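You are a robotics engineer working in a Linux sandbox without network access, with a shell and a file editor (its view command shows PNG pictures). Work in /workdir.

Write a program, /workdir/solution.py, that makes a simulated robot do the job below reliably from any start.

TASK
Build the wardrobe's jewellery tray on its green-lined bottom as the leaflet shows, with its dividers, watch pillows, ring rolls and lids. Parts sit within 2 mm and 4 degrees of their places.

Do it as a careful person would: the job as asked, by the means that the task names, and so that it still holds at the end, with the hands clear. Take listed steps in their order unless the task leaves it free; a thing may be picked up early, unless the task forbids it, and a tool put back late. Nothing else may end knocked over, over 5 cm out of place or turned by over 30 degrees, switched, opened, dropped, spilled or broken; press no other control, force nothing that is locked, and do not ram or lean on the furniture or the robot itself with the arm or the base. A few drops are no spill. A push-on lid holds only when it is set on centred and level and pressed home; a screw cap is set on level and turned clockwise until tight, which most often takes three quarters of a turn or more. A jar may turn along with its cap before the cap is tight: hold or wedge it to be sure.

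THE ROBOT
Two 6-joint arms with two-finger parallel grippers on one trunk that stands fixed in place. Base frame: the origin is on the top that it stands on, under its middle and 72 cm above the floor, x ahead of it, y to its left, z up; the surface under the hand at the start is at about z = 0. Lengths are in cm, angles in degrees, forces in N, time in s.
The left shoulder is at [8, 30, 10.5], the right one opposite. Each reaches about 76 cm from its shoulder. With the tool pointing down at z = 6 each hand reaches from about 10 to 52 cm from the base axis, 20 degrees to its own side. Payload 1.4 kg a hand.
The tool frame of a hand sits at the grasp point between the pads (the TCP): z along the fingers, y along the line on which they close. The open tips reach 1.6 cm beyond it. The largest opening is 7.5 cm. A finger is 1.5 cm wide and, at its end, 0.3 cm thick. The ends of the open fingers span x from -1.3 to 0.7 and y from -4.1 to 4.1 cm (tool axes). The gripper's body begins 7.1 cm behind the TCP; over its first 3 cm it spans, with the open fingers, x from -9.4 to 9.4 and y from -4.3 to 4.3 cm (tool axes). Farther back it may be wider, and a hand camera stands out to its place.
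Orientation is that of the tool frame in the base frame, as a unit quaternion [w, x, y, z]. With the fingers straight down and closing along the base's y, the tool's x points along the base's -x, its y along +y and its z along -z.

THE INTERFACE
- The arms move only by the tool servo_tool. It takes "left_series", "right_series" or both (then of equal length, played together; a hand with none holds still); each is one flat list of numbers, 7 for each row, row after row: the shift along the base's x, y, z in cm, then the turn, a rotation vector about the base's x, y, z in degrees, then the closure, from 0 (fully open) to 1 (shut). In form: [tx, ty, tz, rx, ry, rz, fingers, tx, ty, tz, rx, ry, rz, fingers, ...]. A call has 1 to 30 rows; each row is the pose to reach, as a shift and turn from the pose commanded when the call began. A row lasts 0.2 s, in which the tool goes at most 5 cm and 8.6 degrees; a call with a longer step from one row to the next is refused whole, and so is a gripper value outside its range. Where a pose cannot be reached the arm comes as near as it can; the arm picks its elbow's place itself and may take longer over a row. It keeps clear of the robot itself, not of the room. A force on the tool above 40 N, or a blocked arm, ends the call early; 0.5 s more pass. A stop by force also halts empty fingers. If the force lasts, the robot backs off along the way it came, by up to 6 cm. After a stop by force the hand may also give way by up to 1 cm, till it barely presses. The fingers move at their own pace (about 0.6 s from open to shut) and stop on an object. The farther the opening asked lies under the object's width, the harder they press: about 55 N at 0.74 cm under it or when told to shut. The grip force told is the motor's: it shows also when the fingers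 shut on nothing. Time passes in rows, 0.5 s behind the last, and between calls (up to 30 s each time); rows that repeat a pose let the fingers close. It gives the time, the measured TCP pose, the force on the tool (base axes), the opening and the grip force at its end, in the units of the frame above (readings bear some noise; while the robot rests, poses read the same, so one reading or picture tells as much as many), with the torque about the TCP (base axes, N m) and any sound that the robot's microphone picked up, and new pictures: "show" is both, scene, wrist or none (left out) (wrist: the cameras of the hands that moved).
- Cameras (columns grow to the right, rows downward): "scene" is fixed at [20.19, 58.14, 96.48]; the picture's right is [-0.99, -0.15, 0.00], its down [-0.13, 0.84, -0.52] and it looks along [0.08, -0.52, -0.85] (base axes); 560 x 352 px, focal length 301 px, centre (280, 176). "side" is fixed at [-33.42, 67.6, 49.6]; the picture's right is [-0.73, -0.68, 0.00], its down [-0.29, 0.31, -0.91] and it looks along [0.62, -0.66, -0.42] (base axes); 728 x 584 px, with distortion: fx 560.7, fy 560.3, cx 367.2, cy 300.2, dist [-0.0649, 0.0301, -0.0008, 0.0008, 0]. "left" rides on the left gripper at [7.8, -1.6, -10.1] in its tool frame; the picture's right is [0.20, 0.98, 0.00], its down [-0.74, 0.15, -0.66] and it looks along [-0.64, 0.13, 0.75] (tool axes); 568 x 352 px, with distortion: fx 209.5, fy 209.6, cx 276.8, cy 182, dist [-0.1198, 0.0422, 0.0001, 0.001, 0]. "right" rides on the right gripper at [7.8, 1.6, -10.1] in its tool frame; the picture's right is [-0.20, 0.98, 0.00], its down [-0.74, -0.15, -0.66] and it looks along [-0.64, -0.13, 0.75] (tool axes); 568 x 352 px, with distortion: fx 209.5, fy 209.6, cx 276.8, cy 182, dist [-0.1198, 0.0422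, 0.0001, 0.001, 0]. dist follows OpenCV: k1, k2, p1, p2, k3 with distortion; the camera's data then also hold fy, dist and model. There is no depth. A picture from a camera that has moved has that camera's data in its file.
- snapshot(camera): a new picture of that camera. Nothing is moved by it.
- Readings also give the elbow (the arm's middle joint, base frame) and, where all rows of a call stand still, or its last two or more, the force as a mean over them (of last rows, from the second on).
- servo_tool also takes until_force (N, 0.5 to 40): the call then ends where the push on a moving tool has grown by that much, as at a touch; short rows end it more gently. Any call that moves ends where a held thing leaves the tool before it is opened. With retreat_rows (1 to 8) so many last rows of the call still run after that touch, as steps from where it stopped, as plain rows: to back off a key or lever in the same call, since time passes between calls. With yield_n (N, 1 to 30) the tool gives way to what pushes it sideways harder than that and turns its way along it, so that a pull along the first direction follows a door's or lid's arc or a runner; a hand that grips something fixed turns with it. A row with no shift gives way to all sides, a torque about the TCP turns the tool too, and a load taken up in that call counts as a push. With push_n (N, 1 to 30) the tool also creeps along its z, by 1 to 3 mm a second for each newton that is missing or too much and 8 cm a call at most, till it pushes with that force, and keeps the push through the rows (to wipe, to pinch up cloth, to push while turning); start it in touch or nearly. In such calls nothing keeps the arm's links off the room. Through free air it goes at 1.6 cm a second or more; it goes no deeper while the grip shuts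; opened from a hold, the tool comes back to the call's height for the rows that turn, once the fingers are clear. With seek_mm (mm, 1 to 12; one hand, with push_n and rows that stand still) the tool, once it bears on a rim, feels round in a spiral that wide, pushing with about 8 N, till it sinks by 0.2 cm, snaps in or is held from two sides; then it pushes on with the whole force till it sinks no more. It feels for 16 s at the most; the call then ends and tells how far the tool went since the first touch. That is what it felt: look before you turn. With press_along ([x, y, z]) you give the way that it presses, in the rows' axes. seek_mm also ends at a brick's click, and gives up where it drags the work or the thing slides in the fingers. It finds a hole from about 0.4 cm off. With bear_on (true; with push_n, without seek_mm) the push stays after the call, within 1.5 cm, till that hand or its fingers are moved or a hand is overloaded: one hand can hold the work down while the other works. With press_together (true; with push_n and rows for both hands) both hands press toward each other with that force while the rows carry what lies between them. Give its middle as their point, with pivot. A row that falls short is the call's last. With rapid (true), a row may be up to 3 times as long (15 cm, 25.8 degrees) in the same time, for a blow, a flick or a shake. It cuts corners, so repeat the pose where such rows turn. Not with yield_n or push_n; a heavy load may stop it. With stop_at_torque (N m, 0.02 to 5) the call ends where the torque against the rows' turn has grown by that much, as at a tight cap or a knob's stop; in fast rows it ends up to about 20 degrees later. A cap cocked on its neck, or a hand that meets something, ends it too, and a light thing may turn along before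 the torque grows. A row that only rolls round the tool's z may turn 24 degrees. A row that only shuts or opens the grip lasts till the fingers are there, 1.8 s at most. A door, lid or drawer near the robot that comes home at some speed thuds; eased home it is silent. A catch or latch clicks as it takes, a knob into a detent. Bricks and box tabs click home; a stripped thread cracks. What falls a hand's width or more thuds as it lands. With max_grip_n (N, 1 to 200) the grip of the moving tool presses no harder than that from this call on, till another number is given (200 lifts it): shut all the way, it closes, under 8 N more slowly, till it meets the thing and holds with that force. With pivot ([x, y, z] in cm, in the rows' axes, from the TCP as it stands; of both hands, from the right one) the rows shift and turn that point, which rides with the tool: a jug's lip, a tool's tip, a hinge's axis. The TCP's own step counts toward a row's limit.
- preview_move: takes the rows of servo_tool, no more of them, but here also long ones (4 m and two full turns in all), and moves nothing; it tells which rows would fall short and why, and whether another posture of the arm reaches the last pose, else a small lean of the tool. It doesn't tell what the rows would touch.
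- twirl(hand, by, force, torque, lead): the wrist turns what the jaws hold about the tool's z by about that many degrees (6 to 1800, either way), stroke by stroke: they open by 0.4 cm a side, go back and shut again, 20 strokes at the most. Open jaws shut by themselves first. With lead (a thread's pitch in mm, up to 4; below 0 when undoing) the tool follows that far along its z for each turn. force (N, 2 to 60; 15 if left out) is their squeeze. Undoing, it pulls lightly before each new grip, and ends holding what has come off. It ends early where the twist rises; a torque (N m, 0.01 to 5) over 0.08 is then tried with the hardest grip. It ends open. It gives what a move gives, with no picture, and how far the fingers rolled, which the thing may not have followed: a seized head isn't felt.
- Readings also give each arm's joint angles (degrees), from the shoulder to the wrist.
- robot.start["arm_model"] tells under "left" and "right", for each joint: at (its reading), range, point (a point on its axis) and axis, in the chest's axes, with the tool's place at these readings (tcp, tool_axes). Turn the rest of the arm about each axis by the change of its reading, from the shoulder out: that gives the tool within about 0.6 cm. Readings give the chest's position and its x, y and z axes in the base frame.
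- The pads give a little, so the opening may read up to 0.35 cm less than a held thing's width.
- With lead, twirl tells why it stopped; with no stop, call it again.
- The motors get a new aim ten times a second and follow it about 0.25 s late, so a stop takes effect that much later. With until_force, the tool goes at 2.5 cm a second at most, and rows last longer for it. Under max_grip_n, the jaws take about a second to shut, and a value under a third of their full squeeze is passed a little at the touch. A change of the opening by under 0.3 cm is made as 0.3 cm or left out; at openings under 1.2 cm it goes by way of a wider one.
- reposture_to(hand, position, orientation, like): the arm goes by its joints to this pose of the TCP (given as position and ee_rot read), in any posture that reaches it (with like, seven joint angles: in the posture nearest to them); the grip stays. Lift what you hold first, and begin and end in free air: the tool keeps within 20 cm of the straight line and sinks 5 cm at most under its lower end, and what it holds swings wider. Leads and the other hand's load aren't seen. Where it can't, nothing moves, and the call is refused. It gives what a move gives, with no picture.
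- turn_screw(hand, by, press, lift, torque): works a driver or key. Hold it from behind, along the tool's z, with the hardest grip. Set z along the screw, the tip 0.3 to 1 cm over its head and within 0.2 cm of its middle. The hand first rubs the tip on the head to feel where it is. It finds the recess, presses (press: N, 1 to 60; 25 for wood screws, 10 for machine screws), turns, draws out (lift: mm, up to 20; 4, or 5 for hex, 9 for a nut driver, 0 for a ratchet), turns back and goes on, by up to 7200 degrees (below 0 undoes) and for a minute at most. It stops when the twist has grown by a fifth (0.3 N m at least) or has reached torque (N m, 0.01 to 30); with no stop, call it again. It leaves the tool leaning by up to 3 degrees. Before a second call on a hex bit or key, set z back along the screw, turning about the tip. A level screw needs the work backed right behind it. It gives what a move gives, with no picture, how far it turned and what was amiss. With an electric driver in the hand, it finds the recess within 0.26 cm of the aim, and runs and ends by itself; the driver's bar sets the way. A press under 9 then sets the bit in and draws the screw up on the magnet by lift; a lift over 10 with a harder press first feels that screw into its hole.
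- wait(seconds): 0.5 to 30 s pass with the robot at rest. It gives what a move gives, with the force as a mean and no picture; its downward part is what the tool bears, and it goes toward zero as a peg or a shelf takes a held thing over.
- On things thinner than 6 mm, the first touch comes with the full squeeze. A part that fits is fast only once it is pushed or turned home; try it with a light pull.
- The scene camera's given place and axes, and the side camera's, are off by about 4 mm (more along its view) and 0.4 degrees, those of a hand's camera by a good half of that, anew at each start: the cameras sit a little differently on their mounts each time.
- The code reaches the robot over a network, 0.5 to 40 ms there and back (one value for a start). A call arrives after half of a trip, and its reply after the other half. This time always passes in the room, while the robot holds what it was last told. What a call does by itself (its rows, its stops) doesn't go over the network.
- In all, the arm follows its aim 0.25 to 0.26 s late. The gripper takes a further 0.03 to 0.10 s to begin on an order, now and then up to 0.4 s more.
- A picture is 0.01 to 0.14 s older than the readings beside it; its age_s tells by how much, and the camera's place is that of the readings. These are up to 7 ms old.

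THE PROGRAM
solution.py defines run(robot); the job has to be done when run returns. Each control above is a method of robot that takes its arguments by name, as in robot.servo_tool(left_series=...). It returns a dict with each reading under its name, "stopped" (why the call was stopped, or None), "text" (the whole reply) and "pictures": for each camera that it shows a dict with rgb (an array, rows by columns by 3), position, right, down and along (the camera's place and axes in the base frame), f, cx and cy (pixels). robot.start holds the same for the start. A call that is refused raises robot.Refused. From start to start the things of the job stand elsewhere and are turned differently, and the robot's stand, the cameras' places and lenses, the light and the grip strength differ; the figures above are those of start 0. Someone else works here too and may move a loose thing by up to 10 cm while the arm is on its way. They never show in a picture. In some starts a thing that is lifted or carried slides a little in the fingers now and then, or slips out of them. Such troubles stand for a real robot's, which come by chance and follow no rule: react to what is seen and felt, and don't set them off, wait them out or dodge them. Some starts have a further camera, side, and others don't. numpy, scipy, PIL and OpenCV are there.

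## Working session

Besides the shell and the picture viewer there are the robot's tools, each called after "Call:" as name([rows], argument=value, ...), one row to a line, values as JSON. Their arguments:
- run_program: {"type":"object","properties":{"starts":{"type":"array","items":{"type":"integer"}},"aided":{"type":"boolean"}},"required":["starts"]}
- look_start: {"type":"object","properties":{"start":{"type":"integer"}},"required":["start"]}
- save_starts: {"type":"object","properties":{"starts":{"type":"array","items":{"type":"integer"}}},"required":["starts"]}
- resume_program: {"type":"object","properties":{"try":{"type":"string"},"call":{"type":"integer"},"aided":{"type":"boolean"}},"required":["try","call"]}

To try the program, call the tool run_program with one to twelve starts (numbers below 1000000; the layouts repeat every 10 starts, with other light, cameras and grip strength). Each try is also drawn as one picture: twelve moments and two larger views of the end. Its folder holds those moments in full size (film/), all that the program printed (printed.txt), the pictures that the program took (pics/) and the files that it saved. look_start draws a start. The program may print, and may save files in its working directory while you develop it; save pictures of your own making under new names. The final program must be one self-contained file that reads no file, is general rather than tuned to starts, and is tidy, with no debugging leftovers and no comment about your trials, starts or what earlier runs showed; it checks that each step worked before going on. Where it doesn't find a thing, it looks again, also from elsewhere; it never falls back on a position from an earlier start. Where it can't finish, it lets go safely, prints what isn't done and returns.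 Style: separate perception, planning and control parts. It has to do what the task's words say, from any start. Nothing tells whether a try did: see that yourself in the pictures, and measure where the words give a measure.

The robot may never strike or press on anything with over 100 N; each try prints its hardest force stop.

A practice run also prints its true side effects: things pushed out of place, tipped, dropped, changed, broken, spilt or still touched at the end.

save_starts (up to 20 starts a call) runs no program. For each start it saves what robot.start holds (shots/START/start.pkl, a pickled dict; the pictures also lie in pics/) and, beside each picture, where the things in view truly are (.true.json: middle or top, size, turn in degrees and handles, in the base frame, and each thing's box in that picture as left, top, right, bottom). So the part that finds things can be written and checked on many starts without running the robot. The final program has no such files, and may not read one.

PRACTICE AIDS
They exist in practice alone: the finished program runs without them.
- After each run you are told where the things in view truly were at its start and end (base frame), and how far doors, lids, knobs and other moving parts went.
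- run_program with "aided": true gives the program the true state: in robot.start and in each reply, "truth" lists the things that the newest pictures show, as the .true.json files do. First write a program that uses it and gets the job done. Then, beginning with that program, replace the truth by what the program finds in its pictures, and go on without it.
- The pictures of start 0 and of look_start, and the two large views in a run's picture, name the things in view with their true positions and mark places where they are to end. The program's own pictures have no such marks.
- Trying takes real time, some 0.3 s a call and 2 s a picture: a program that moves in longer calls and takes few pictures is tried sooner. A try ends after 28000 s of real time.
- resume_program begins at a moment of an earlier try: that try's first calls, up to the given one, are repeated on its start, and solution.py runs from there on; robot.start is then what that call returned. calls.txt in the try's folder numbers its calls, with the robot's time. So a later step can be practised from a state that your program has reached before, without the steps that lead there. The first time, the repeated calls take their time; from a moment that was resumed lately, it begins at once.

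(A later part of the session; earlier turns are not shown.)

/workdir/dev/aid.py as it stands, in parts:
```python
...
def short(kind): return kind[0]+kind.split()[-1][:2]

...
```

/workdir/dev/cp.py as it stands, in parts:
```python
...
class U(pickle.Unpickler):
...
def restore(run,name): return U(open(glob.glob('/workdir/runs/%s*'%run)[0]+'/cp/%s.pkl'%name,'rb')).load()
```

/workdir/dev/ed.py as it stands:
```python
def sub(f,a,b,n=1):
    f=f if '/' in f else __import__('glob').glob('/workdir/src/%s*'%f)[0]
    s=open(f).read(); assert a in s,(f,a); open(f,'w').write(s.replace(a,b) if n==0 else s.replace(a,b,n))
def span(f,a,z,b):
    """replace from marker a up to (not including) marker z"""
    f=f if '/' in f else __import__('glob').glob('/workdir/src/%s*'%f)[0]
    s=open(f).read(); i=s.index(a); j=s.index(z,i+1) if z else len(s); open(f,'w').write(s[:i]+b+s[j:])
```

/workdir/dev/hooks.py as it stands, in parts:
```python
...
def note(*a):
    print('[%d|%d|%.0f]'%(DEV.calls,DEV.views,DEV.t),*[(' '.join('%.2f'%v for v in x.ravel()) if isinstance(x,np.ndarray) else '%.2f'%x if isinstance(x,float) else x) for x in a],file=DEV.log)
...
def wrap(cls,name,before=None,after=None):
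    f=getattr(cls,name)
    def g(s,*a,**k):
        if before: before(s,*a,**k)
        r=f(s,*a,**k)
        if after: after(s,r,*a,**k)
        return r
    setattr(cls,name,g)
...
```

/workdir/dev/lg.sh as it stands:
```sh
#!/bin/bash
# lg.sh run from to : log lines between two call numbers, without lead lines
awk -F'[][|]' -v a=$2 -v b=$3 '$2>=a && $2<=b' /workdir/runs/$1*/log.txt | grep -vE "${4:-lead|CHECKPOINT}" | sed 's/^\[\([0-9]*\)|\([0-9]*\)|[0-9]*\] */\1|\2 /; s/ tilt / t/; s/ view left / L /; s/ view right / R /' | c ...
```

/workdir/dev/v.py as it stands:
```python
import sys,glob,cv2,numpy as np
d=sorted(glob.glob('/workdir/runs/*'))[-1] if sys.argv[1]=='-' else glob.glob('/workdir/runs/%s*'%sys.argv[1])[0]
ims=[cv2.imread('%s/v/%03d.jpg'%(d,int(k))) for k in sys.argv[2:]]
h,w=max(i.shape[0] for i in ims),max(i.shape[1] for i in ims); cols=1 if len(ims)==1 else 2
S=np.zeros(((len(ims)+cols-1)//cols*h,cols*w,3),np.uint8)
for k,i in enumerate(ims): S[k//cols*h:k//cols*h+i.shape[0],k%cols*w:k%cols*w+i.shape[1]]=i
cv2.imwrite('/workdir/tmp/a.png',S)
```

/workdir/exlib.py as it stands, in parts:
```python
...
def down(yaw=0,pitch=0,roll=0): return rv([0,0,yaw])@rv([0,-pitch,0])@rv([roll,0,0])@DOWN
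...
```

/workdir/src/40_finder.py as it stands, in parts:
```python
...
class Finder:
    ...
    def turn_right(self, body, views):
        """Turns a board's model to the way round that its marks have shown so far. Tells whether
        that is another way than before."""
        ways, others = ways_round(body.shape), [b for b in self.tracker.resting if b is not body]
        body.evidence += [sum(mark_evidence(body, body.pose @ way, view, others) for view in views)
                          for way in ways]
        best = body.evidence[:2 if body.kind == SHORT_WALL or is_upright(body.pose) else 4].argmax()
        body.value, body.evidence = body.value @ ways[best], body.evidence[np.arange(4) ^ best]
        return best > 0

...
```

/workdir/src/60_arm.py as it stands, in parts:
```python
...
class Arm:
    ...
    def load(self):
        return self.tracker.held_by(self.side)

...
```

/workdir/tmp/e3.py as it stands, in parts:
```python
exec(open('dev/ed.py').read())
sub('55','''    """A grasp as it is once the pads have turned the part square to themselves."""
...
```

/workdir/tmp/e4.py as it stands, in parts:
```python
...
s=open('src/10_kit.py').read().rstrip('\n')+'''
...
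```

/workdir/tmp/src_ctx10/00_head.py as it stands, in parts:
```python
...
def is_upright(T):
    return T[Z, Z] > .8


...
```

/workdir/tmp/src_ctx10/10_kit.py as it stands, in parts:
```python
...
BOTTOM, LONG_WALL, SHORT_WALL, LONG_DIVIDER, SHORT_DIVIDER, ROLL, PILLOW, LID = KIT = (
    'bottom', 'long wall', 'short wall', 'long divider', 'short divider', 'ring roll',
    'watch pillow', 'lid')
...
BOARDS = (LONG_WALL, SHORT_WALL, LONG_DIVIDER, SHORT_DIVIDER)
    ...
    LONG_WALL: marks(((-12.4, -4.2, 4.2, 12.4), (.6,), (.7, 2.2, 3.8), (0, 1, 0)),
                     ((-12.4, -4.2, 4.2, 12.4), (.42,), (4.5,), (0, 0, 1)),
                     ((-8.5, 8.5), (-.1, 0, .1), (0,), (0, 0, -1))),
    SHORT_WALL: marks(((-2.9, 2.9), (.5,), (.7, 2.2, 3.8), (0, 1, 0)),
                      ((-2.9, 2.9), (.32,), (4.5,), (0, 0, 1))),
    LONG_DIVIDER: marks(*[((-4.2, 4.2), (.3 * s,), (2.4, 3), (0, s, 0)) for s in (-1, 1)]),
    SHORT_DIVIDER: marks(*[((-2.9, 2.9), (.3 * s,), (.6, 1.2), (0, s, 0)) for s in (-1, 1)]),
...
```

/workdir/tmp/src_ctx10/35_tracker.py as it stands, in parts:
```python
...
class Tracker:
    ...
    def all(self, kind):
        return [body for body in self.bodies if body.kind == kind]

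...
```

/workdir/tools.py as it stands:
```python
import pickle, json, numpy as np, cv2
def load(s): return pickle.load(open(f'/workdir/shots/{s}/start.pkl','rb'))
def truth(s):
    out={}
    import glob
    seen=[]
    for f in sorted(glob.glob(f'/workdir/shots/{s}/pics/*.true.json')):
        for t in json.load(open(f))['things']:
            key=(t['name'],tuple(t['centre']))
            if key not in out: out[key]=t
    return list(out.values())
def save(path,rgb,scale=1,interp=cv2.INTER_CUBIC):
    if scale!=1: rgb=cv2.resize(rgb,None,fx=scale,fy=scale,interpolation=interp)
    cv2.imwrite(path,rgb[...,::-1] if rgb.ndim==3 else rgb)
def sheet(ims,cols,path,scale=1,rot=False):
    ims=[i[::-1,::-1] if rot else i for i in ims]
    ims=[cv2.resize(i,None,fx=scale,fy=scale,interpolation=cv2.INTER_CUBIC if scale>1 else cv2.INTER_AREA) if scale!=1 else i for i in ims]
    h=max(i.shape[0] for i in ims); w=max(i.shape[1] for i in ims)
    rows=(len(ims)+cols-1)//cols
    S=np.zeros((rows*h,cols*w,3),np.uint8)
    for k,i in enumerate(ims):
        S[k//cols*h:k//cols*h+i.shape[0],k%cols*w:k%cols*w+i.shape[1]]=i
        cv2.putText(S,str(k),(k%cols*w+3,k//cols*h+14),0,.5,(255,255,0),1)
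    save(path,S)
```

```bash
cd /workdir && dev/lg.sh 033_start116 135 230 '' 200 | head -70; python dev/v.py 033_start116 43 44 45 46 47 48 50 54 55; cat dev/lib.py | head -60
```

```text
135|51 PASS 38.82 -13.11 16.40 stand
138|52 R lwa H 54/0.72,4/0.98 moved 0.01 0.0 T(-0.3 -0.5 0.1 t157) |
141|53 L lwa H 45/0.90,2/1.00 moved 0.04 0.1 T(-0.3 -0.5 0.1 t157) | sho0.6
143|54 L lwa H 59/0.93,3/0.99 moved 0.03 0.1 T(-0.3 -0.6 0.1 t157) |
145|55 L lwa H 56/0.94,3/1.00 moved 0.01 0.1 T(-0.3 -0.6 0.1 t157) |
147|56 L lwa H 47/0.91,4/1.00 moved 0.02 0.0 T(-0.2 -0.6 0.0 t157) |
149|57 L lwa H 41/0.93,4/0.99 moved 0.01 0.0 T(-0.2 -0.6 0.0 t157) | sho0.5
150|57 gripped 1.15
153|58 L lwa H 31/0.90,4/1.00 moved 0.03 0.2 T(-0.3 -0.6 0.0 t157) | sho0.6
155|58 STAND 36.97 56.95 0.00 -104.67
158|59 L lwa H 31/0.95,4/1.00 moved 0.03 0.1 T(-0.1 -0.6 -0.1 t178) |
160|60 L lwa H 31/0.90,4/0.95 moved 0.02 0.0 T(0.0 -0.7 -0.0 t179) |
164|61 L lwa  57/0.89,0/0.98 moved 0.10 0.4 T(0.0 -0.7 0.0 t180) |
164|61 TAKE long wall left 37.48 56.88 2.27 fit t0 at 6.40 0.00 4.00
166|62 L lwa  126/0.78,18/0.73 moved 0.05 0.3 T(0.0 -0.6 0.0 t180) | rro0.5
168|63 L lwa  133/0.79,19/0.83 moved 0.01 0.1 T(0.0 -0.6 -0.0 t180) |
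170|64 L lwa  123/0.79,19/0.84 moved 0.01 0.1 T(0.0 -0.6 -0.0 t180) |
172|65 L lwa  118/0.76,17/0.76 moved 0.01 0.0 T(0.0 -0.6 -0.0 t180) |
173|65 gripped 1.15
175|66 L lwa H 73/0.91,18/0.85 moved 0.05 0.2 T(0.0 -0.6 -0.1 t179) |
178|67 L lwa H 52/0.88,15/0.91 moved 0.03 0.1 T(-0.1 -0.7 0.0 t178) |
180|68 L lwa H 51/0.90,14/0.91 moved 0.02 0.1 T(-0.1 -0.6 0.0 t177) |
182|69 L lwa H 51/0.91,14/0.93 moved 0.01 0.1 T(-0.1 -0.6 0.1 t177) |
184|70 L lwa H 51/0.94,14/0.92 moved 0.00 0.0 T(-0.2 -0.7 -0.0 t177) |
184|70 start_near_end 0 0.09 -0.67 AGAIN
186|71 L lwa H 62/0.93,14/0.97 moved 0.01 0.0 T(-0.2 -0.7 -0.0 t177) |
188|72 L lwa H 51/0.93,14/0.96 moved 0.01 0.0 T(-0.2 -0.7 0.1 t177) |
191|73 L lwa H 52/0.96,14/0.92 moved 0.01 0.0 T(-0.2 -0.6 0.1 t177) |
191|73 start_near_end 1 0.07 -0.70 AGAIN
193|74 L lwa H 51/0.91,14/0.97 moved 0.01 0.0 T(-0.1 -0.7 0.1 t177) |
195|75 L lwa H 52/0.92,15/0.95 moved 0.00 0.0 T(-0.1 -0.7 0.0 t177) |
198|76 L lwa H 52/0.96,15/0.95 moved 0.00 0.0 T(-0.2 -0.7 0.0 t177) |
198|76 start_near_end 2 0.08 -0.60 AGAIN
200|77 L lwa H 52/0.93,15/0.95 moved 0.01 0.0 T(-0.1 -0.7 0.1 t177) |
202|78 L lwa H 53/0.90,16/0.95 moved 0.00 0.0 T(-0.1 -0.7 -0.0 t177) |
205|79 L lwa H 52/0.95,15/0.96 moved 0.00 0.0 T(-0.1 -0.7 0.1 t177) |
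205|79 start_near_end 3 0.07 -0.71 AGAIN
207|80 L lwa H 63/0.94,15/0.96 moved 0.00 0.0 T(-0.1 -0.7 0.1 t177) |
209|81 L lwa H 53/0.93,16/0.96 moved 0.01 0.0 T(-0.1 -0.7 0.1 t177) |
212|82 L lwa H 52/0.95,15/0.96 moved 0.00 0.0 T(-0.1 -0.7 0.0 t177) |
212|82 start_near_end 4 0.08 -0.63 AGAIN
212|82 TROUBLE the long wall does not go in
212|82 RECOVER
225|87 sift 5
225|87 FOUND lwa(20,56,25.6) swa(18,0,3.1) swa(20,-4,3.1) ldi(17,54,2.8) ldi(21,52,2.8) sdi(23,-13,2.7) sdi(21,-8,2.7) rro(41,-23,1.6) rro(32,61,1.3) wpi(44,43,2.0) wpi(52,56,2.0) lli(45,3,1.4) lli(36
228|88 L lwa H 52/0.89,15/0.96 moved 0.01 0.1 T(-0.2 -0.6 0.0 t178) |
230|89 L lwa H 53/0.92,16/0.94 moved 0.00 0.0 T(-0.1 -0.7 -0.0 t177) |
import sys,pickle,time,glob; sys.path[:0]=['/workdir','/workdir/dev']
from tools import *
for f in sorted(glob.glob('/workdir/src/[0-9]*.py')): exec(compile(open(f).read(),f,'exec'))
np.set_printoptions(linewidth=200,precision=2,suppress=True)
exec(open('/workdir/dev/aid.py').read())
```

View /workdir/tmp/a.png

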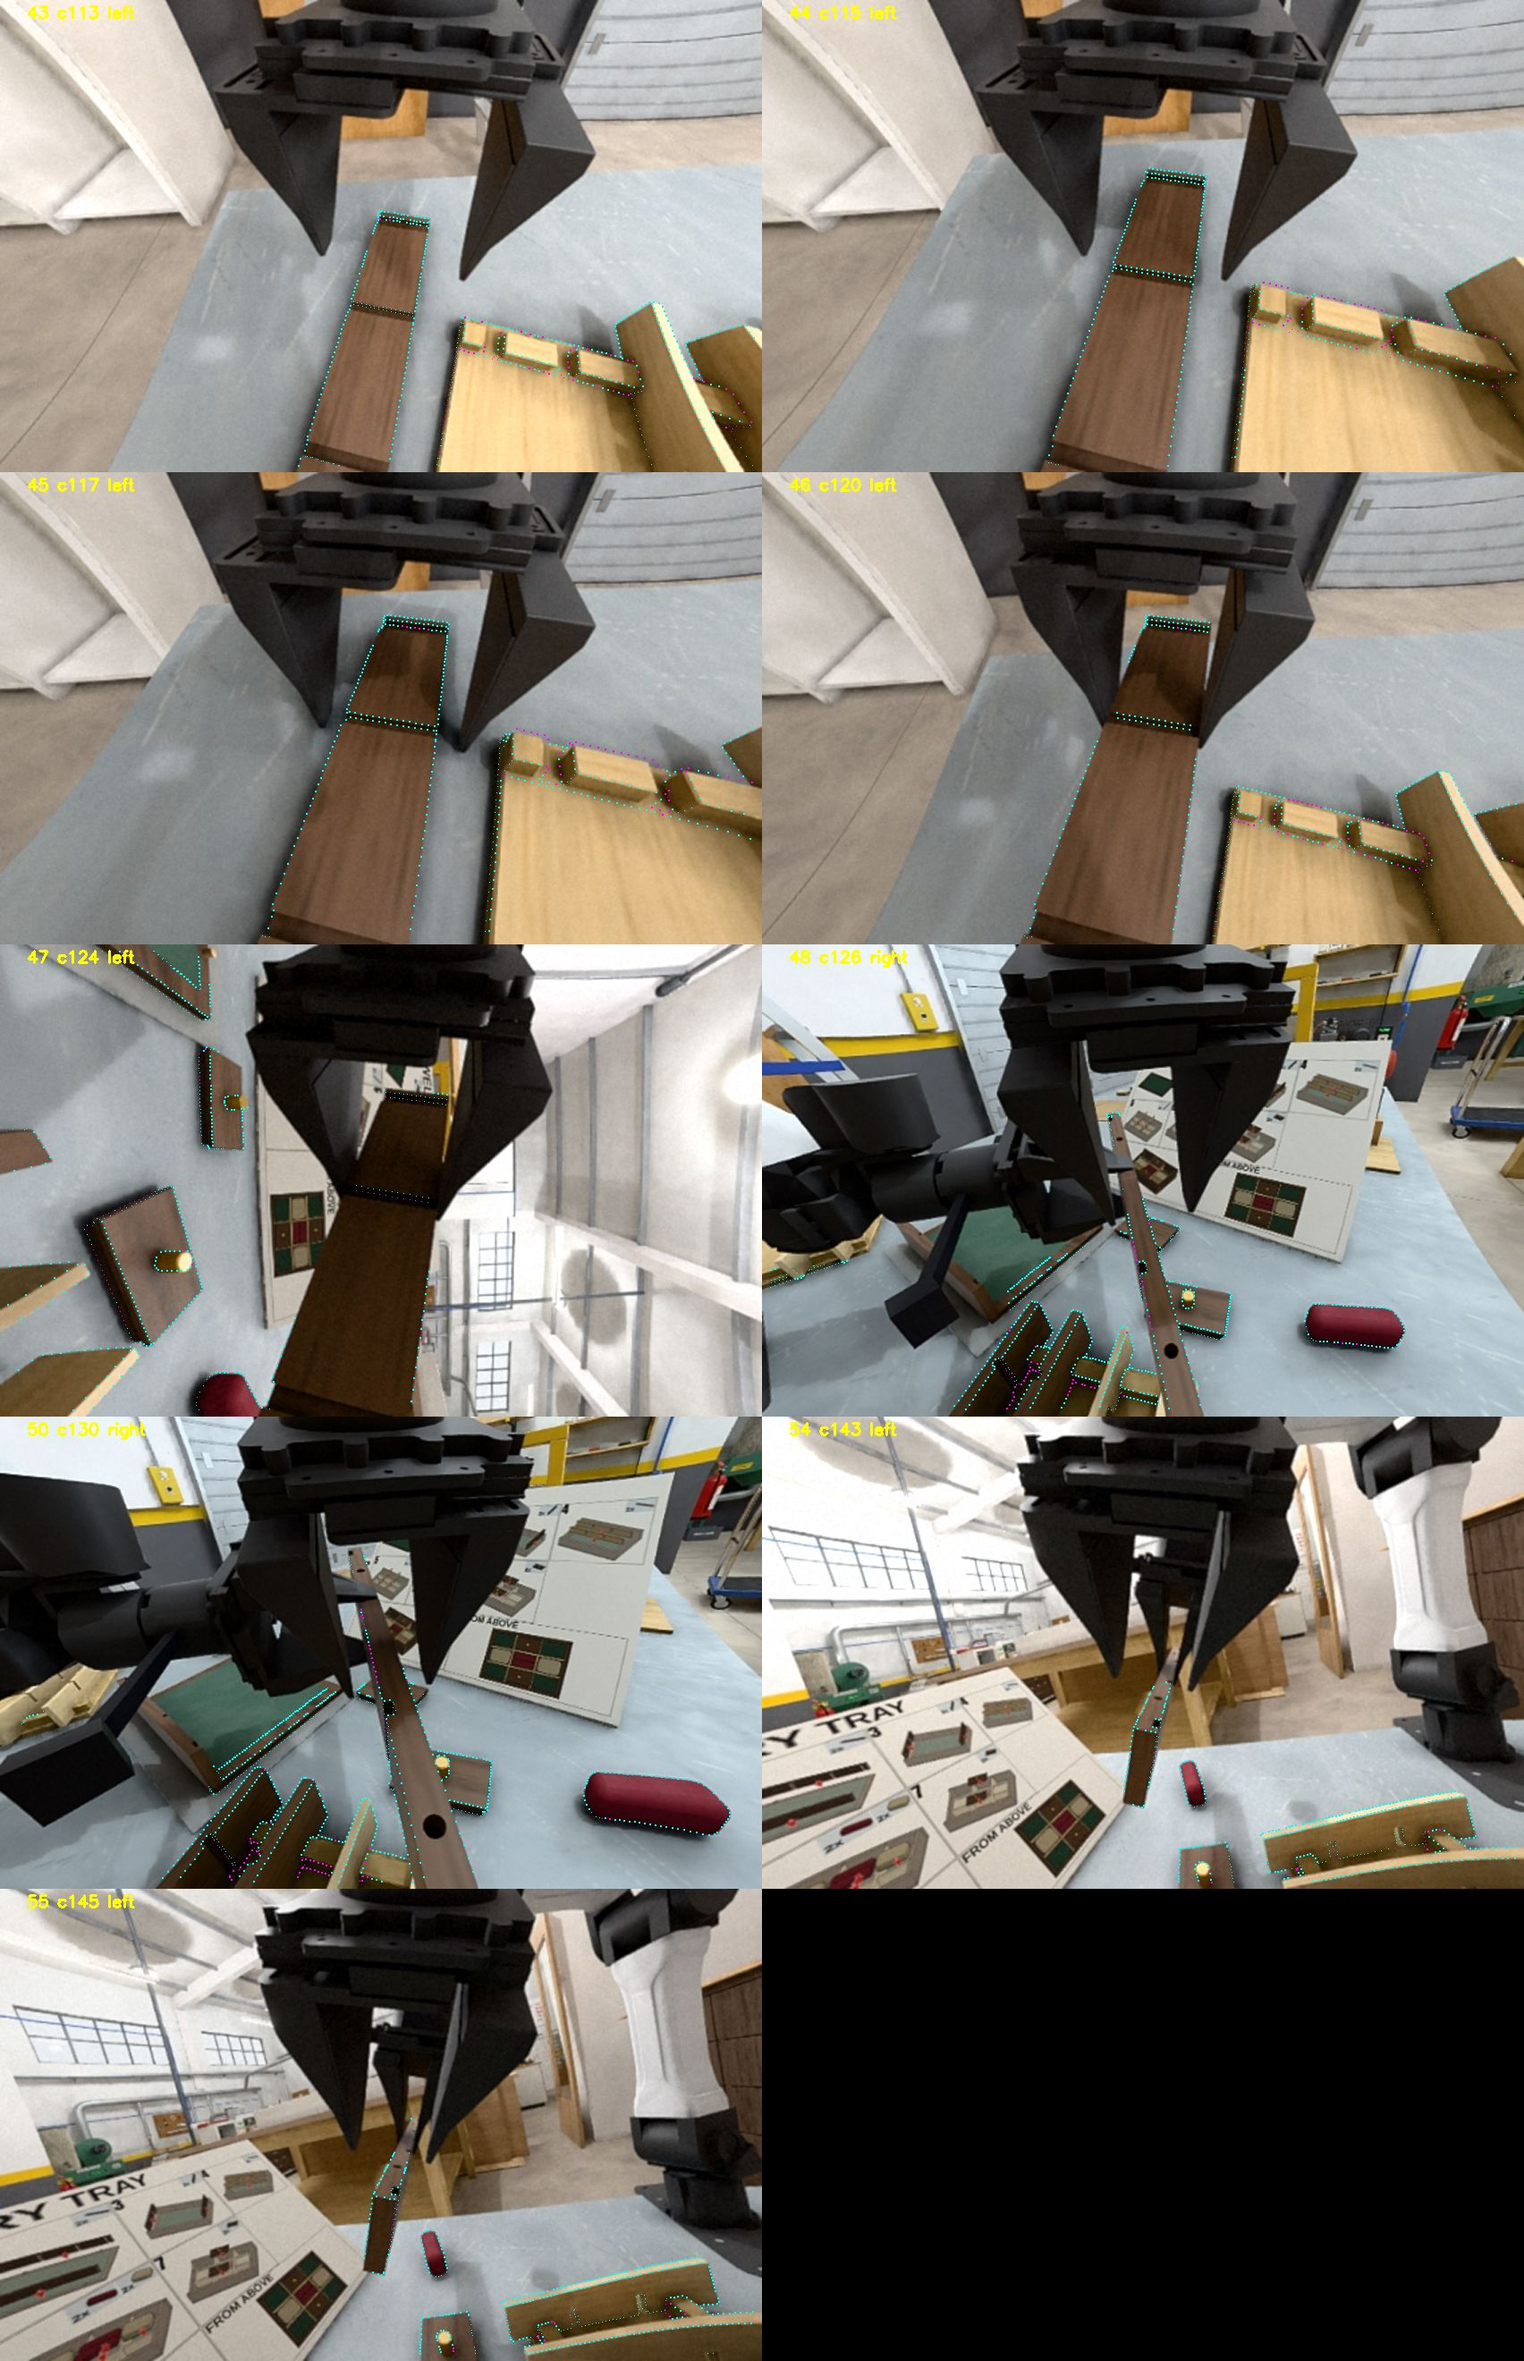

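```bash
cd /workdir && cat dev/cp.py; cat > dev/t70.py <<'E'
exec(open('/workdir/dev/cp.py').read())
import os
for r in sorted(glob.glob('/workdir/runs/03[23]_*')):
    f=sorted(glob.glob(r+'/cp/[0-9]*.pkl'))[0]
    try: b=load(f)
    except Exception as e: print(r,e); continue
    print(r[-12:],' | '.join('%s%s %s'%(short(x.kind),'' if is_upright(x.pose) else '~',' '.join('%.1f'%v for v in x.evidence-x.evidence[0])[4:]) for x in b.tracker.bodies if x.kind in BOARDS))
for n in ('0111','0120','0134','0153','0164','0175'):
    b=load('/workdir/runs/033_start116/cp/%s.pkl'%n); print(n,[x.evidence for x in b.tracker.all(LONG_WALL) if x.place is None])
E
python dev/t70.py
```

```text
exec(open('/workdir/dev/lib.py').read())
class Spy: pass
DEV=SimpleNamespace(robot=None)
class U(pickle.Unpickler):
    def persistent_load(s,k): return None if k=='robot' else globals()[k[6:]] if k.startswith('class:') else SHAPES[k]
    def find_class(s,m,n): return globals()[n] if n in globals() and not m.startswith(('numpy','types','builtins')) else super().find_class(m,n)
def restore(run,name): return U(open(glob.glob('/workdir/runs/%s*'%run)[0]+'/cp/%s.pkl'%name,'rb')).load()
/workdir/runs/032_start100 [Errno 2] No such file or directory: '/workdir/shots//workdir/runs/032_start100/cp/0023.pkl/start.pkl'
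/workdir/runs/032_start101 [Errno 2] No such file or directory: '/workdir/shots//workdir/runs/032_start101/cp/0037.pkl/start.pkl'
/workdir/runs/032_start102 [Errno 2] No such file or directory: '/workdir/shots//workdir/runs/032_start102/cp/0022.pkl/start.pkl'
/workdir/runs/032_start103 [Errno 2] No such file or directory: '/workdir/shots//workdir/runs/032_start103/cp/0021.pkl/start.pkl'
/workdir/runs/032_start105 [Errno 2] No such file or directory: '/workdir/shots//workdir/runs/032_start105/cp/0022.pkl/start.pkl'
/workdir/runs/032_start106 [Errno 2] No such file or directory: '/workdir/shots//workdir/runs/032_start106/cp/0022.pkl/start.pkl'
/workdir/runs/032_start107 [Errno 2] No such file or directory: '/workdir/shots//workdir/runs/032_start107/cp/0022.pkl/start.pkl'
/workdir/runs/032_start108 [Errno 2] No such file or directory: '/workdir/shots//workdir/runs/032_start108/cp/0020.pkl/start.pkl'
/workdir/runs/033_start110 [Errno 2] No such file or directory: '/workdir/shots//workdir/runs/033_start110/cp/0058.pkl/start.pkl'
/workdir/runs/033_start112 [Errno 2] No such file or directory: '/workdir/shots//workdir/runs/033_start112/cp/0037.pkl/start.pkl'
/workdir/runs/033_start114 [Errno 2] No such file or directory: '/workdir/shots//workdir/runs/033_start114/cp/0041.pkl/start.pkl'
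/workdir/runs/033_start116 [Errno 2] No such file or directory: '/workdir/shots//workdir/runs/033_start116/cp/0038.pkl/start.pkl'
/workdir/runs/033_start117 [Errno 2] No such file or directory: '/workdir/shots//workdir/runs/033_start117/cp/0039.pkl/start.pkl'
/workdir/runs/033_start119 [Errno 2] No such file or directory: '/workdir/shots//workdir/runs/033_start119/cp/0025.pkl/start.pkl'
/workdir/runs/033_start124 [Errno 2] No such file or directory: '/workdir/shots//workdir/runs/033_start124/cp/0042.pkl/start.pkl'Traceback (most recent call last):
  File "/workdir/dev/t70.py", line 9, in <module>
    b=load('/workdir/runs/033_start116/cp/%s.pkl'%n); print(n,[x.evidence for x in b.tracker.all(LONG_WALL) if x.place is None])
  File "/workdir/tools.py", line 2, in load
    def load(s): return pickle.load(open(f'/workdir/shots/{s}/start.pkl','rb'))
                                    ~~~~^^^^^^^^^^^^^^^^^^^^^^^^^^^^^^^^^^^^^^
FileNotFoundError: [Errno 2] No such file or directory: '/workdir/shots//workdir/runs/033_start116/cp/0111.pkl/start.pkl'
```

```bash
cd /workdir && cat > dev/t70.py <<'E'
exec(open('/workdir/dev/cp.py').read())
import os
for r in sorted(glob.glob('/workdir/runs/03[23]_*')):
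    f=sorted(glob.glob(r+'/cp/[0-9]*.pkl'))[0]
    try: b=U(open(f,'rb')).load()[0]
    except Exception as e: print(r,e); continue
    print(r[-12:],' | '.join('%s%s %s'%(short(x.kind),'' if is_upright(x.pose) else '~',' '.join('%.1f'%v for v in x.evidence-x.evidence[0])[4:]) for x in b.tracker.bodies if x.kind in BOARDS))
for n in ('0038','0111','0120','0134','0153','0164','0175'):
    b=restore('033_start116',n)[0]; print(n,[x.evidence for x in b.tracker.all(LONG_WALL) if x.place is None])
E
python dev/t70.py; cat runs/033_start116/calls.txt | sed -n 110,130p | cut -c1-150; ls runs/033_start116/pics | head -20
```

```text
032_start100 lwa -14.5 -15.8 -9.0 | lwa -18.2 -20.7 -12.6 | swa -12.6 -9.3 -4.2 | swa -11.4 -8.7 -4.3 | ldi 0.0 -3.6 -3.6 | ldi 0.0 0.2 0.2 | sdi -0.0 -12.5 -12.5 | sdi -0.0 -7.3 -7.3
032_start101 lwa -16.8 -19.7 -12.7 | lwa -8.8 -10.1 -8.2 | swa -12.1 -9.8 -3.4 | swa -10.1 -8.1 -3.8 | ldi -0.0 -1.8 -1.8 | ldi 0.0 -2.0 -2.0 | sdi -0.0 -10.7 -10.7 | sdi 0.0 -9.8 -9.8
032_start102 lwa -11.9 -13.6 -6.9 | lwa -10.5 -14.6 -12.4 | swa -5.6 -3.9 -2.7 | swa -5.7 -4.5 -1.9 | ldi -0.0 -0.2 -0.2 | ldi -0.0 -0.3 -0.3 | sdi -0.0 -1.2 -1.2 | sdi -0.0 -4.9 -4.9
032_start103 lwa -9.4 -12.1 -11.5 | lwa -16.4 -18.5 -8.7 | swa -11.8 -9.0 -4.3 | swa -17.4 -14.1 -6.2 | ldi 0.0 -2.0 -2.0 | ldi -0.0 -1.3 -1.3 | sdi -0.0 -5.2 -5.2 | sdi -0.0 -3.6 -3.6
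032_start105 lwa -8.2 -10.5 -8.6 | lwa -3.1 -4.2 -2.2 | swa -9.1 -7.0 -3.7 | swa -9.3 -7.7 -0.8 | ldi -0.0 -0.7 -0.7 | ldi 0.0 0.0 0.0 | sdi -0.0 -10.5 -10.5 | sdi -0.0 -6.9 -6.9
032_start106 lwa -6.6 -9.2 -8.2 | lwa~ -6.9 -8.0 -3.3 | swa -4.8 -3.2 -1.8 | swa -2.6 -1.5 -1.5 | ldi -0.0 -4.9 -4.9 | ldi -0.0 -3.4 -3.4 | sdi -0.0 -4.4 -4.4 | sdi 0.0 -3.3 -3.3
032_start107 lwa -10.7 -13.3 -10.9 | lwa -2.8 -3.8 -3.1 | swa -6.3 -4.2 -3.1 | swa -5.6 -3.8 -1.9 | ldi 0.0 -0.4 -0.4 | ldi 0.0 -0.3 -0.3 | sdi -0.0 -4.7 -4.7 | sdi -0.0 -1.9 -1.9
032_start108 lwa -26.0 -30.5 -13.4 | lwa -20.8 -20.7 -7.9 | swa -7.3 -4.9 -3.6 | swa -6.4 -4.5 -2.9 | ldi -0.0 -5.9 -5.9 | ldi 0.0 -7.1 -7.1 | sdi -0.0 -2.4 -2.4 | sdi 0.0 -1.5 -1.5
033_start110 lwa -28.9 -29.4 -15.5 | lwa -26.1 -28.7 -17.7 | swa -8.6 -5.6 -3.2 | swa -9.9 -7.5 -4.4 | ldi 0.0 -7.5 -7.5 | ldi -0.0 -3.0 -3.0 | sdi 0.0 -6.5 -6.5 | sdi -0.0 -2.2 -2.2
033_start112 lwa -15.6 -17.1 -8.3 | lwa -13.6 -16.3 -12.0 | swa -5.3 -4.0 -2.3 | swa -6.0 -4.2 -2.7 | ldi -0.0 -1.6 -1.6 | ldi -0.0 -1.1 -1.1 | sdi -0.0 -0.9 -0.9 | sdi -0.0 -6.8 -6.8
033_start114 lwa -11.5 -14.2 -11.3 | lwa -11.9 -13.5 -12.0 | swa -7.6 -5.0 -3.2 | swa -8.9 -5.9 -2.7 | ldi -0.0 -0.7 -0.7 | ldi -0.0 -0.0 -0.0 | sdi -0.0 -2.0 -2.0 | sdi -0.0 -8.6 -8.6
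033_start116 lwa -6.3 -7.6 -7.6 | lwa~ -4.0 -4.7 -0.4 | swa -4.1 -2.8 -1.4 | swa -2.1 -1.2 -1.2 | ldi 0.0 -2.9 -2.9 | ldi -0.0 -4.3 -4.3 | sdi 0.0 0.0 0.0 | sdi 0.0 0.0 0.0
033_start117 lwa -16.9 -20.8 -11.1 | lwa -6.5 -8.5 -6.5 | swa -5.2 -2.8 -1.9 | swa -5.7 -3.8 -1.6 | ldi 0.0 -3.9 -3.9 | ldi -0.0 -6.2 -6.2 | sdi -0.0 -5.2 -5.2 | sdi -0.0 -2.8 -2.8
033_start119 lwa -13.5 -16.4 -12.8 | lwa -6.1 -7.2 -4.2 | swa -11.4 -8.7 -4.7 | swa -9.2 -7.5 -3.2 | ldi -0.0 -1.9 -1.9 | ldi 0.0 -1.3 -1.3 | sdi -0.0 -2.2 -2.2 | sdi -0.0 -3.8 -3.8
033_start124 lwa -13.3 -14.7 -11.2 | lwa -10.7 -13.9 -11.0 | swa -7.5 -4.6 -3.2 | swa -6.7 -4.1 -2.2 | ldi 0.0 -1.7 -1.7 | ldi -0.0 -2.7 -2.7 | sdi 0.0 -0.2 -0.2 | sdi -0.0 -0.4 -0.4
0038 [array([ 3.14, -3.15, -4.49, -4.51]), array([4.7 , 0.75, 0.04, 4.26])]
0111 [array([4.7 , 0.75, 0.04, 4.26])]
0120 [array([22.27,  0.75,  0.04, 21.84])]
0134 [array([25.53,  0.26, 10.9 , 32.69])]
0153 [array([26.08, -0.13, 11.35, 33.14])]
0164 [array([26.15, -0.16, 11.38, 33.17])]
0175 [array([34.69, -2.94, 24.72, 46.52])]
110 288.9 s servo_tool
111 288.9 s snapshot
112 296.1 s servo_tool
113 296.1 s snapshot
114 300.3 s servo_tool
115 300.3 s snapshot
116 303.6 s servo_tool
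117 303.6 s snapshot
118 305.5 s servo_tool
119 308.2 s servo_tool
120 308.2 s snapshot
121 320.1 s servo_tool
122 323.1 s servo_tool
123 325.6 s servo_tool
124 325.7 s snapshot
125 330.8 s servo_tool
126 330.8 s snapshot
127 333.9 s servo_tool
128 333.9 s snapshot
129 338.2 s servo_tool
130 338.2 s snapshot
000_left.json
000_left.png
000_right.json
000_right.png
000_scene.json
000_scene.png
000_side.json
000_side.png
007_scene.json
007_scene.png
008_side.json
008_side.png
011_left.json
011_left.png
013_left.json
013_left.png
016_left.json
016_left.png
018_left.json
018_left.png
```

```bash
cd /workdir && for r in runs/03[123]_*; do echo -n "$r: "; grep -E "TAKE|gripped|TROUBLE" $r/log.txt | awk '{ if ($2=="TAKE" && prev=="TAKE") printf("[%s %s %s] ", $1,$3,$4); prev=$2 }'; echo; done
```

```text
runs/031_start104: 
runs/031_start109: 
runs/031_start90: 
runs/031_start91: 
runs/031_start92: 
runs/031_start93: 
runs/031_start94: 
runs/031_start95: 
runs/031_start96: 
runs/031_start97: 
runs/031_start98: 
runs/031_start99: 
runs/032_start100: 
runs/032_start101: 
runs/032_start102: 
runs/032_start103: 
runs/032_start105: 
runs/032_start106: 
runs/032_start107: 
runs/032_start108: 
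runs/033_start110: 
runs/033_start112: 
runs/033_start114: 
runs/033_start116: 
runs/033_start117: 
runs/033_start119: 
runs/033_start124: 
```

```bash
cd /workdir && cp -r src tmp/src_ctx11 && cat > tmp/e.py <<'E'
exec(open('dev/ed.py').read())
sub('10',"""                     ((-12.4, -4.2, 4.2, 12.4), (.42,), (4.5,), (0, 0, 1)),
""","""                     ((-12.4, -4.2, 4.2, 12.4), (.42,), (4.5,), (0, 0, 1)),
                     ((-12.4, -4.2, 4.2, 12.4), (.42,), (0,), (0, 0, -1)),
""")
sub('10',"""                      ((-2.9, 2.9), (.32,), (4.5,), (0, 0, 1))),
""","""                      ((-2.9, 2.9), (.32,), (4.5,), (0, 0, 1)),
                      ((-2.9, 2.9), (.32,), (0,), (0, 0, -1))),
""")
sub('40','''        """Turns a board's model to the way round that its marks have shown so far. Tells whether
        that is another way than before."""''','''        """Turns a board's model to the way round that its marks have shown so far; it takes more
        to believe it upside down. Tells whether that is another way than before."""''')
sub('40',"""        best = body.evidence[:2 if body.kind == SHORT_WALL or is_upright(body.pose) else 4].argmax()
""","""        flip = 4 if is_upright(body.pose) else .1
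        best = (body.evidence - (0, .1, flip, flip)).argmax()
""")
E
python tmp/e.py; cat >> dev/hooks.py <<'E'
wrap(Finder,'turn_right',after=lambda s,r,b,v:note('    evidence',short(b.kind),b.evidence-b.evidence[0],'TURNED' if r else ''))
E
dev/lg.sh 033_start112 76 330 '' 260 | head -70
```

```text
78|32 sift 5
78|32 sift 5
78|32 FOUND lwa(33,50,3.2) lwa(16,47,2.3) swa(27,-12,3.2) swa(27,-7,3.2) ldi(42,50,2.7) ldi(37,50,2.7) sdi(27,-16,2.7) sdi(27,-21,2.7) rro(21,-30,1.6) rro(10,-1,1.6) wpi(43,-15,1.9) wpi(63,34,1.9) lli(56,21,1.4) lli(58,10,1.3) bbo(32,13,1.2) lho(35,50,1.1) sho
78|32 CRAFTED watch pillow 42.78 -15.04 1.86 1.00
78|32 TAKE long wall left 32.60 50.00 3.19 fit t0 at -6.40 0.00 4.00
80|33 L lwa  98/0.96,8/0.88 moved 0.03 0.1 T(-0.5 0.0 0.0 t0) |
82|34 L lwa  119/0.61,13/0.89 118/0.60,12/0.88 moved 0.01 0.0 T(-0.5 -0.0 0.0 t0) | lho0.6
84|35 L lwa  125/0.64,13/0.71 127/0.65,14/0.71 moved 0.01 0.1 T(-0.5 0.0 0.0 t0) | lho0.6
85|35 gripped 1.14
86|35 REPLY stopped in row 8 (left hand): the held thing left the tool; the commanded pose is now the measured one |
86|35 TROUBLE the left arm was stopped: stopped in row 8 (left hand): the held thing left the tool; the commanded pose is now the measured one
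86|35 RECOVER
99|40 sift 5
99|40 sift 5
99|40 sift 5
99|40 sift 5
116|48 sift 13
116|48 sift 13
116|48 sift 13
116|48 sift 13
116|48 FOUND LOST:lwa(36,50,3.3) lwa(15,47,2.3) swa(27,-12,3.2) swa(27,-7,3.2) ldi(41,50,2.7) ldi(37,50,2.7) sdi(27,-16,2.7) sdi(27,-21,2.7) rro(21,-30,1.7) rro(10,-1,1.6) wpi(43,-15,1.9) wpi(63,34,1.9) lli(56,22,1.4) lli(57,10,1.4) bbo(32,13,1.2) lho(35,50,1.
119|48 PREVIEW True
119|48 TAKE long wall left 15.45 46.53 2.31 fit t10 at 8.50 0.00 4.00
121|49 L lwa  117/0.85,11/0.98 moved 0.03 0.1 T(-0.4 -0.1 -0.0 t0) | lho0.4
123|50 L lwa  112/0.85,10/0.86 moved 0.01 0.0 T(-0.3 -0.1 -0.0 t0) | lho0.4
125|51 L lwa  118/0.84,8/0.85 moved 0.01 0.0 T(-0.4 -0.1 -0.0 t0) | lho0.4
126|51 gripped 1.16
128|52 L lwa H 51/0.93,13/0.94 moved 0.04 0.1 T(-0.3 0.0 -0.1 t1) | lho0.4
131|53 L lwa H 47/0.89,9/0.94 moved 0.03 0.1 T(-0.4 -0.0 -0.0 t2) |
133|54 L lwa H 46/0.89,8/0.93 moved 0.02 0.0 T(-0.4 -0.1 0.0 t2) |
135|55 L lwa H 46/0.89,8/0.93 moved 0.01 0.0 T(-0.4 -0.0 -0.0 t3) |
137|56 L lwa H 42/0.91,8/0.92 moved 0.01 0.0 T(-0.4 -0.0 0.0 t3) |
137|56 start_near_end 0 0.66 -0.11 ok
140|57 L lwa H 43/0.93,8/0.92 moved 0.01 0.0 T(-0.3 -0.0 0.0 t0) |
140|57 start_far_end 0 0.89 0.85 ok
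142|58 L lwa H 43/0.92,8/0.92 moved 0.01 0.0 T(-0.4 -0.0 0.1 t0) |
142|58 push_home 0 0.91 0.90 ok
142|58 RELEASE long wall 0.00 -0.05 -0.01 -0.19 0.03 -0.05
147|59 L lwa  67/0.96,5/0.89 moved 0.08 0.1 T(-0.3 0.0 0.0 t0) |
147|59 PLACED lwa 0.00 ok;
147|59 TROUBLE a long wall is missing
147|59 RECOVER
160|64 sift 5
160|64 sift 5
160|64 sift 5
160|64 sift 5
160|64 FOUND lwa(35,50,3.3) swa(27,-12,3.2) swa(27,-7,3.2) ldi(41,50,2.7) ldi(37,50,2.7) sdi(27,-16,2.7) sdi(27,-21,2.7) rro(21,-30,1.7) rro(10,-1,1.6) wpi(43,-15,1.9) wpi(63,34,1.9) lli(56,22,1.3) lli(57,10,1.4) bbo(32,13,1.2) lho(35,50,1.2) sho(27,-14,1.1) l
160|64 TAKE long wall left 34.75 50.19 3.30 stand t0 at -10.50 0.00 4.00
162|65 L lwa  71/0.00,8/0.00 102/0.00,10/0.00 moved 0.01 0.0 T(-0.9 -0.7 -0.6 t90) | lho0.6
162|65 TROUBLE the long wall is not where it was
162|65 RECOVER
174|70 sift 5
174|70 sift 5
174|70 sift 5
174|70 sift 5
192|78 sift 13
192|78 sift 13
192|78 sift 13
192|78 sift 13
192|78 FOUND LOST:lwa(34,50,3.3) swa(27,-12,3.1) swa(27,-7,3.2) ldi(41,50,2.8) ldi(37,50,2.7) sdi(27,-16,2.7) sdi(27,-21,2.7) rro(21,-30,1.6) rro(10,-1,1.6) wpi(43,-15,1.9) wpi(63,34,1.9) lli(56,22,1.4) lli(57,10,1.4) bbo(32,13,1.2) lho(35,50,1.2) sho(27,-14,1
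192|78 TROUBLE a long wall is missing
192|78 RECOVER
205|83 sift 5
205|83 sift 5
205|83 sift 5
205|83 sift 5
205|83 FOUND lwa(34,50,3.3) swa(27,-12,3.1) swa(27,-7,3.2) ldi(41,50,2.7) ldi(37,50,2.7) sdi(27,-16,2.7) sdi(27,-21,2.7) rro(21,-30,1.6) rro(10,-1,1.6) wpi(43,-15,1.9) wpi(63,34,1.9) lli(56,22,1.4) lli(57,10,1.4) bbo(32,13,1.2) lho(35,50,1.2) sho(27,-14,1.1) l
205|83 TAKE long wall left 34.31 49.86 3.29 stand t10 at -1.50 0.00 4.00
207|84 L lwa  149/0.37,15/0.12 150/0.37,15/0.12 moved 1.40 0.8 T(1.0 -0.1 -0.6 t90) |
207|84 TROUBLE the long wall is not where it was
```

```bash
cd /workdir && python dev/v.py 033_start112 36 37 38 60 61 62 65 84
```

```text
(no output)
```

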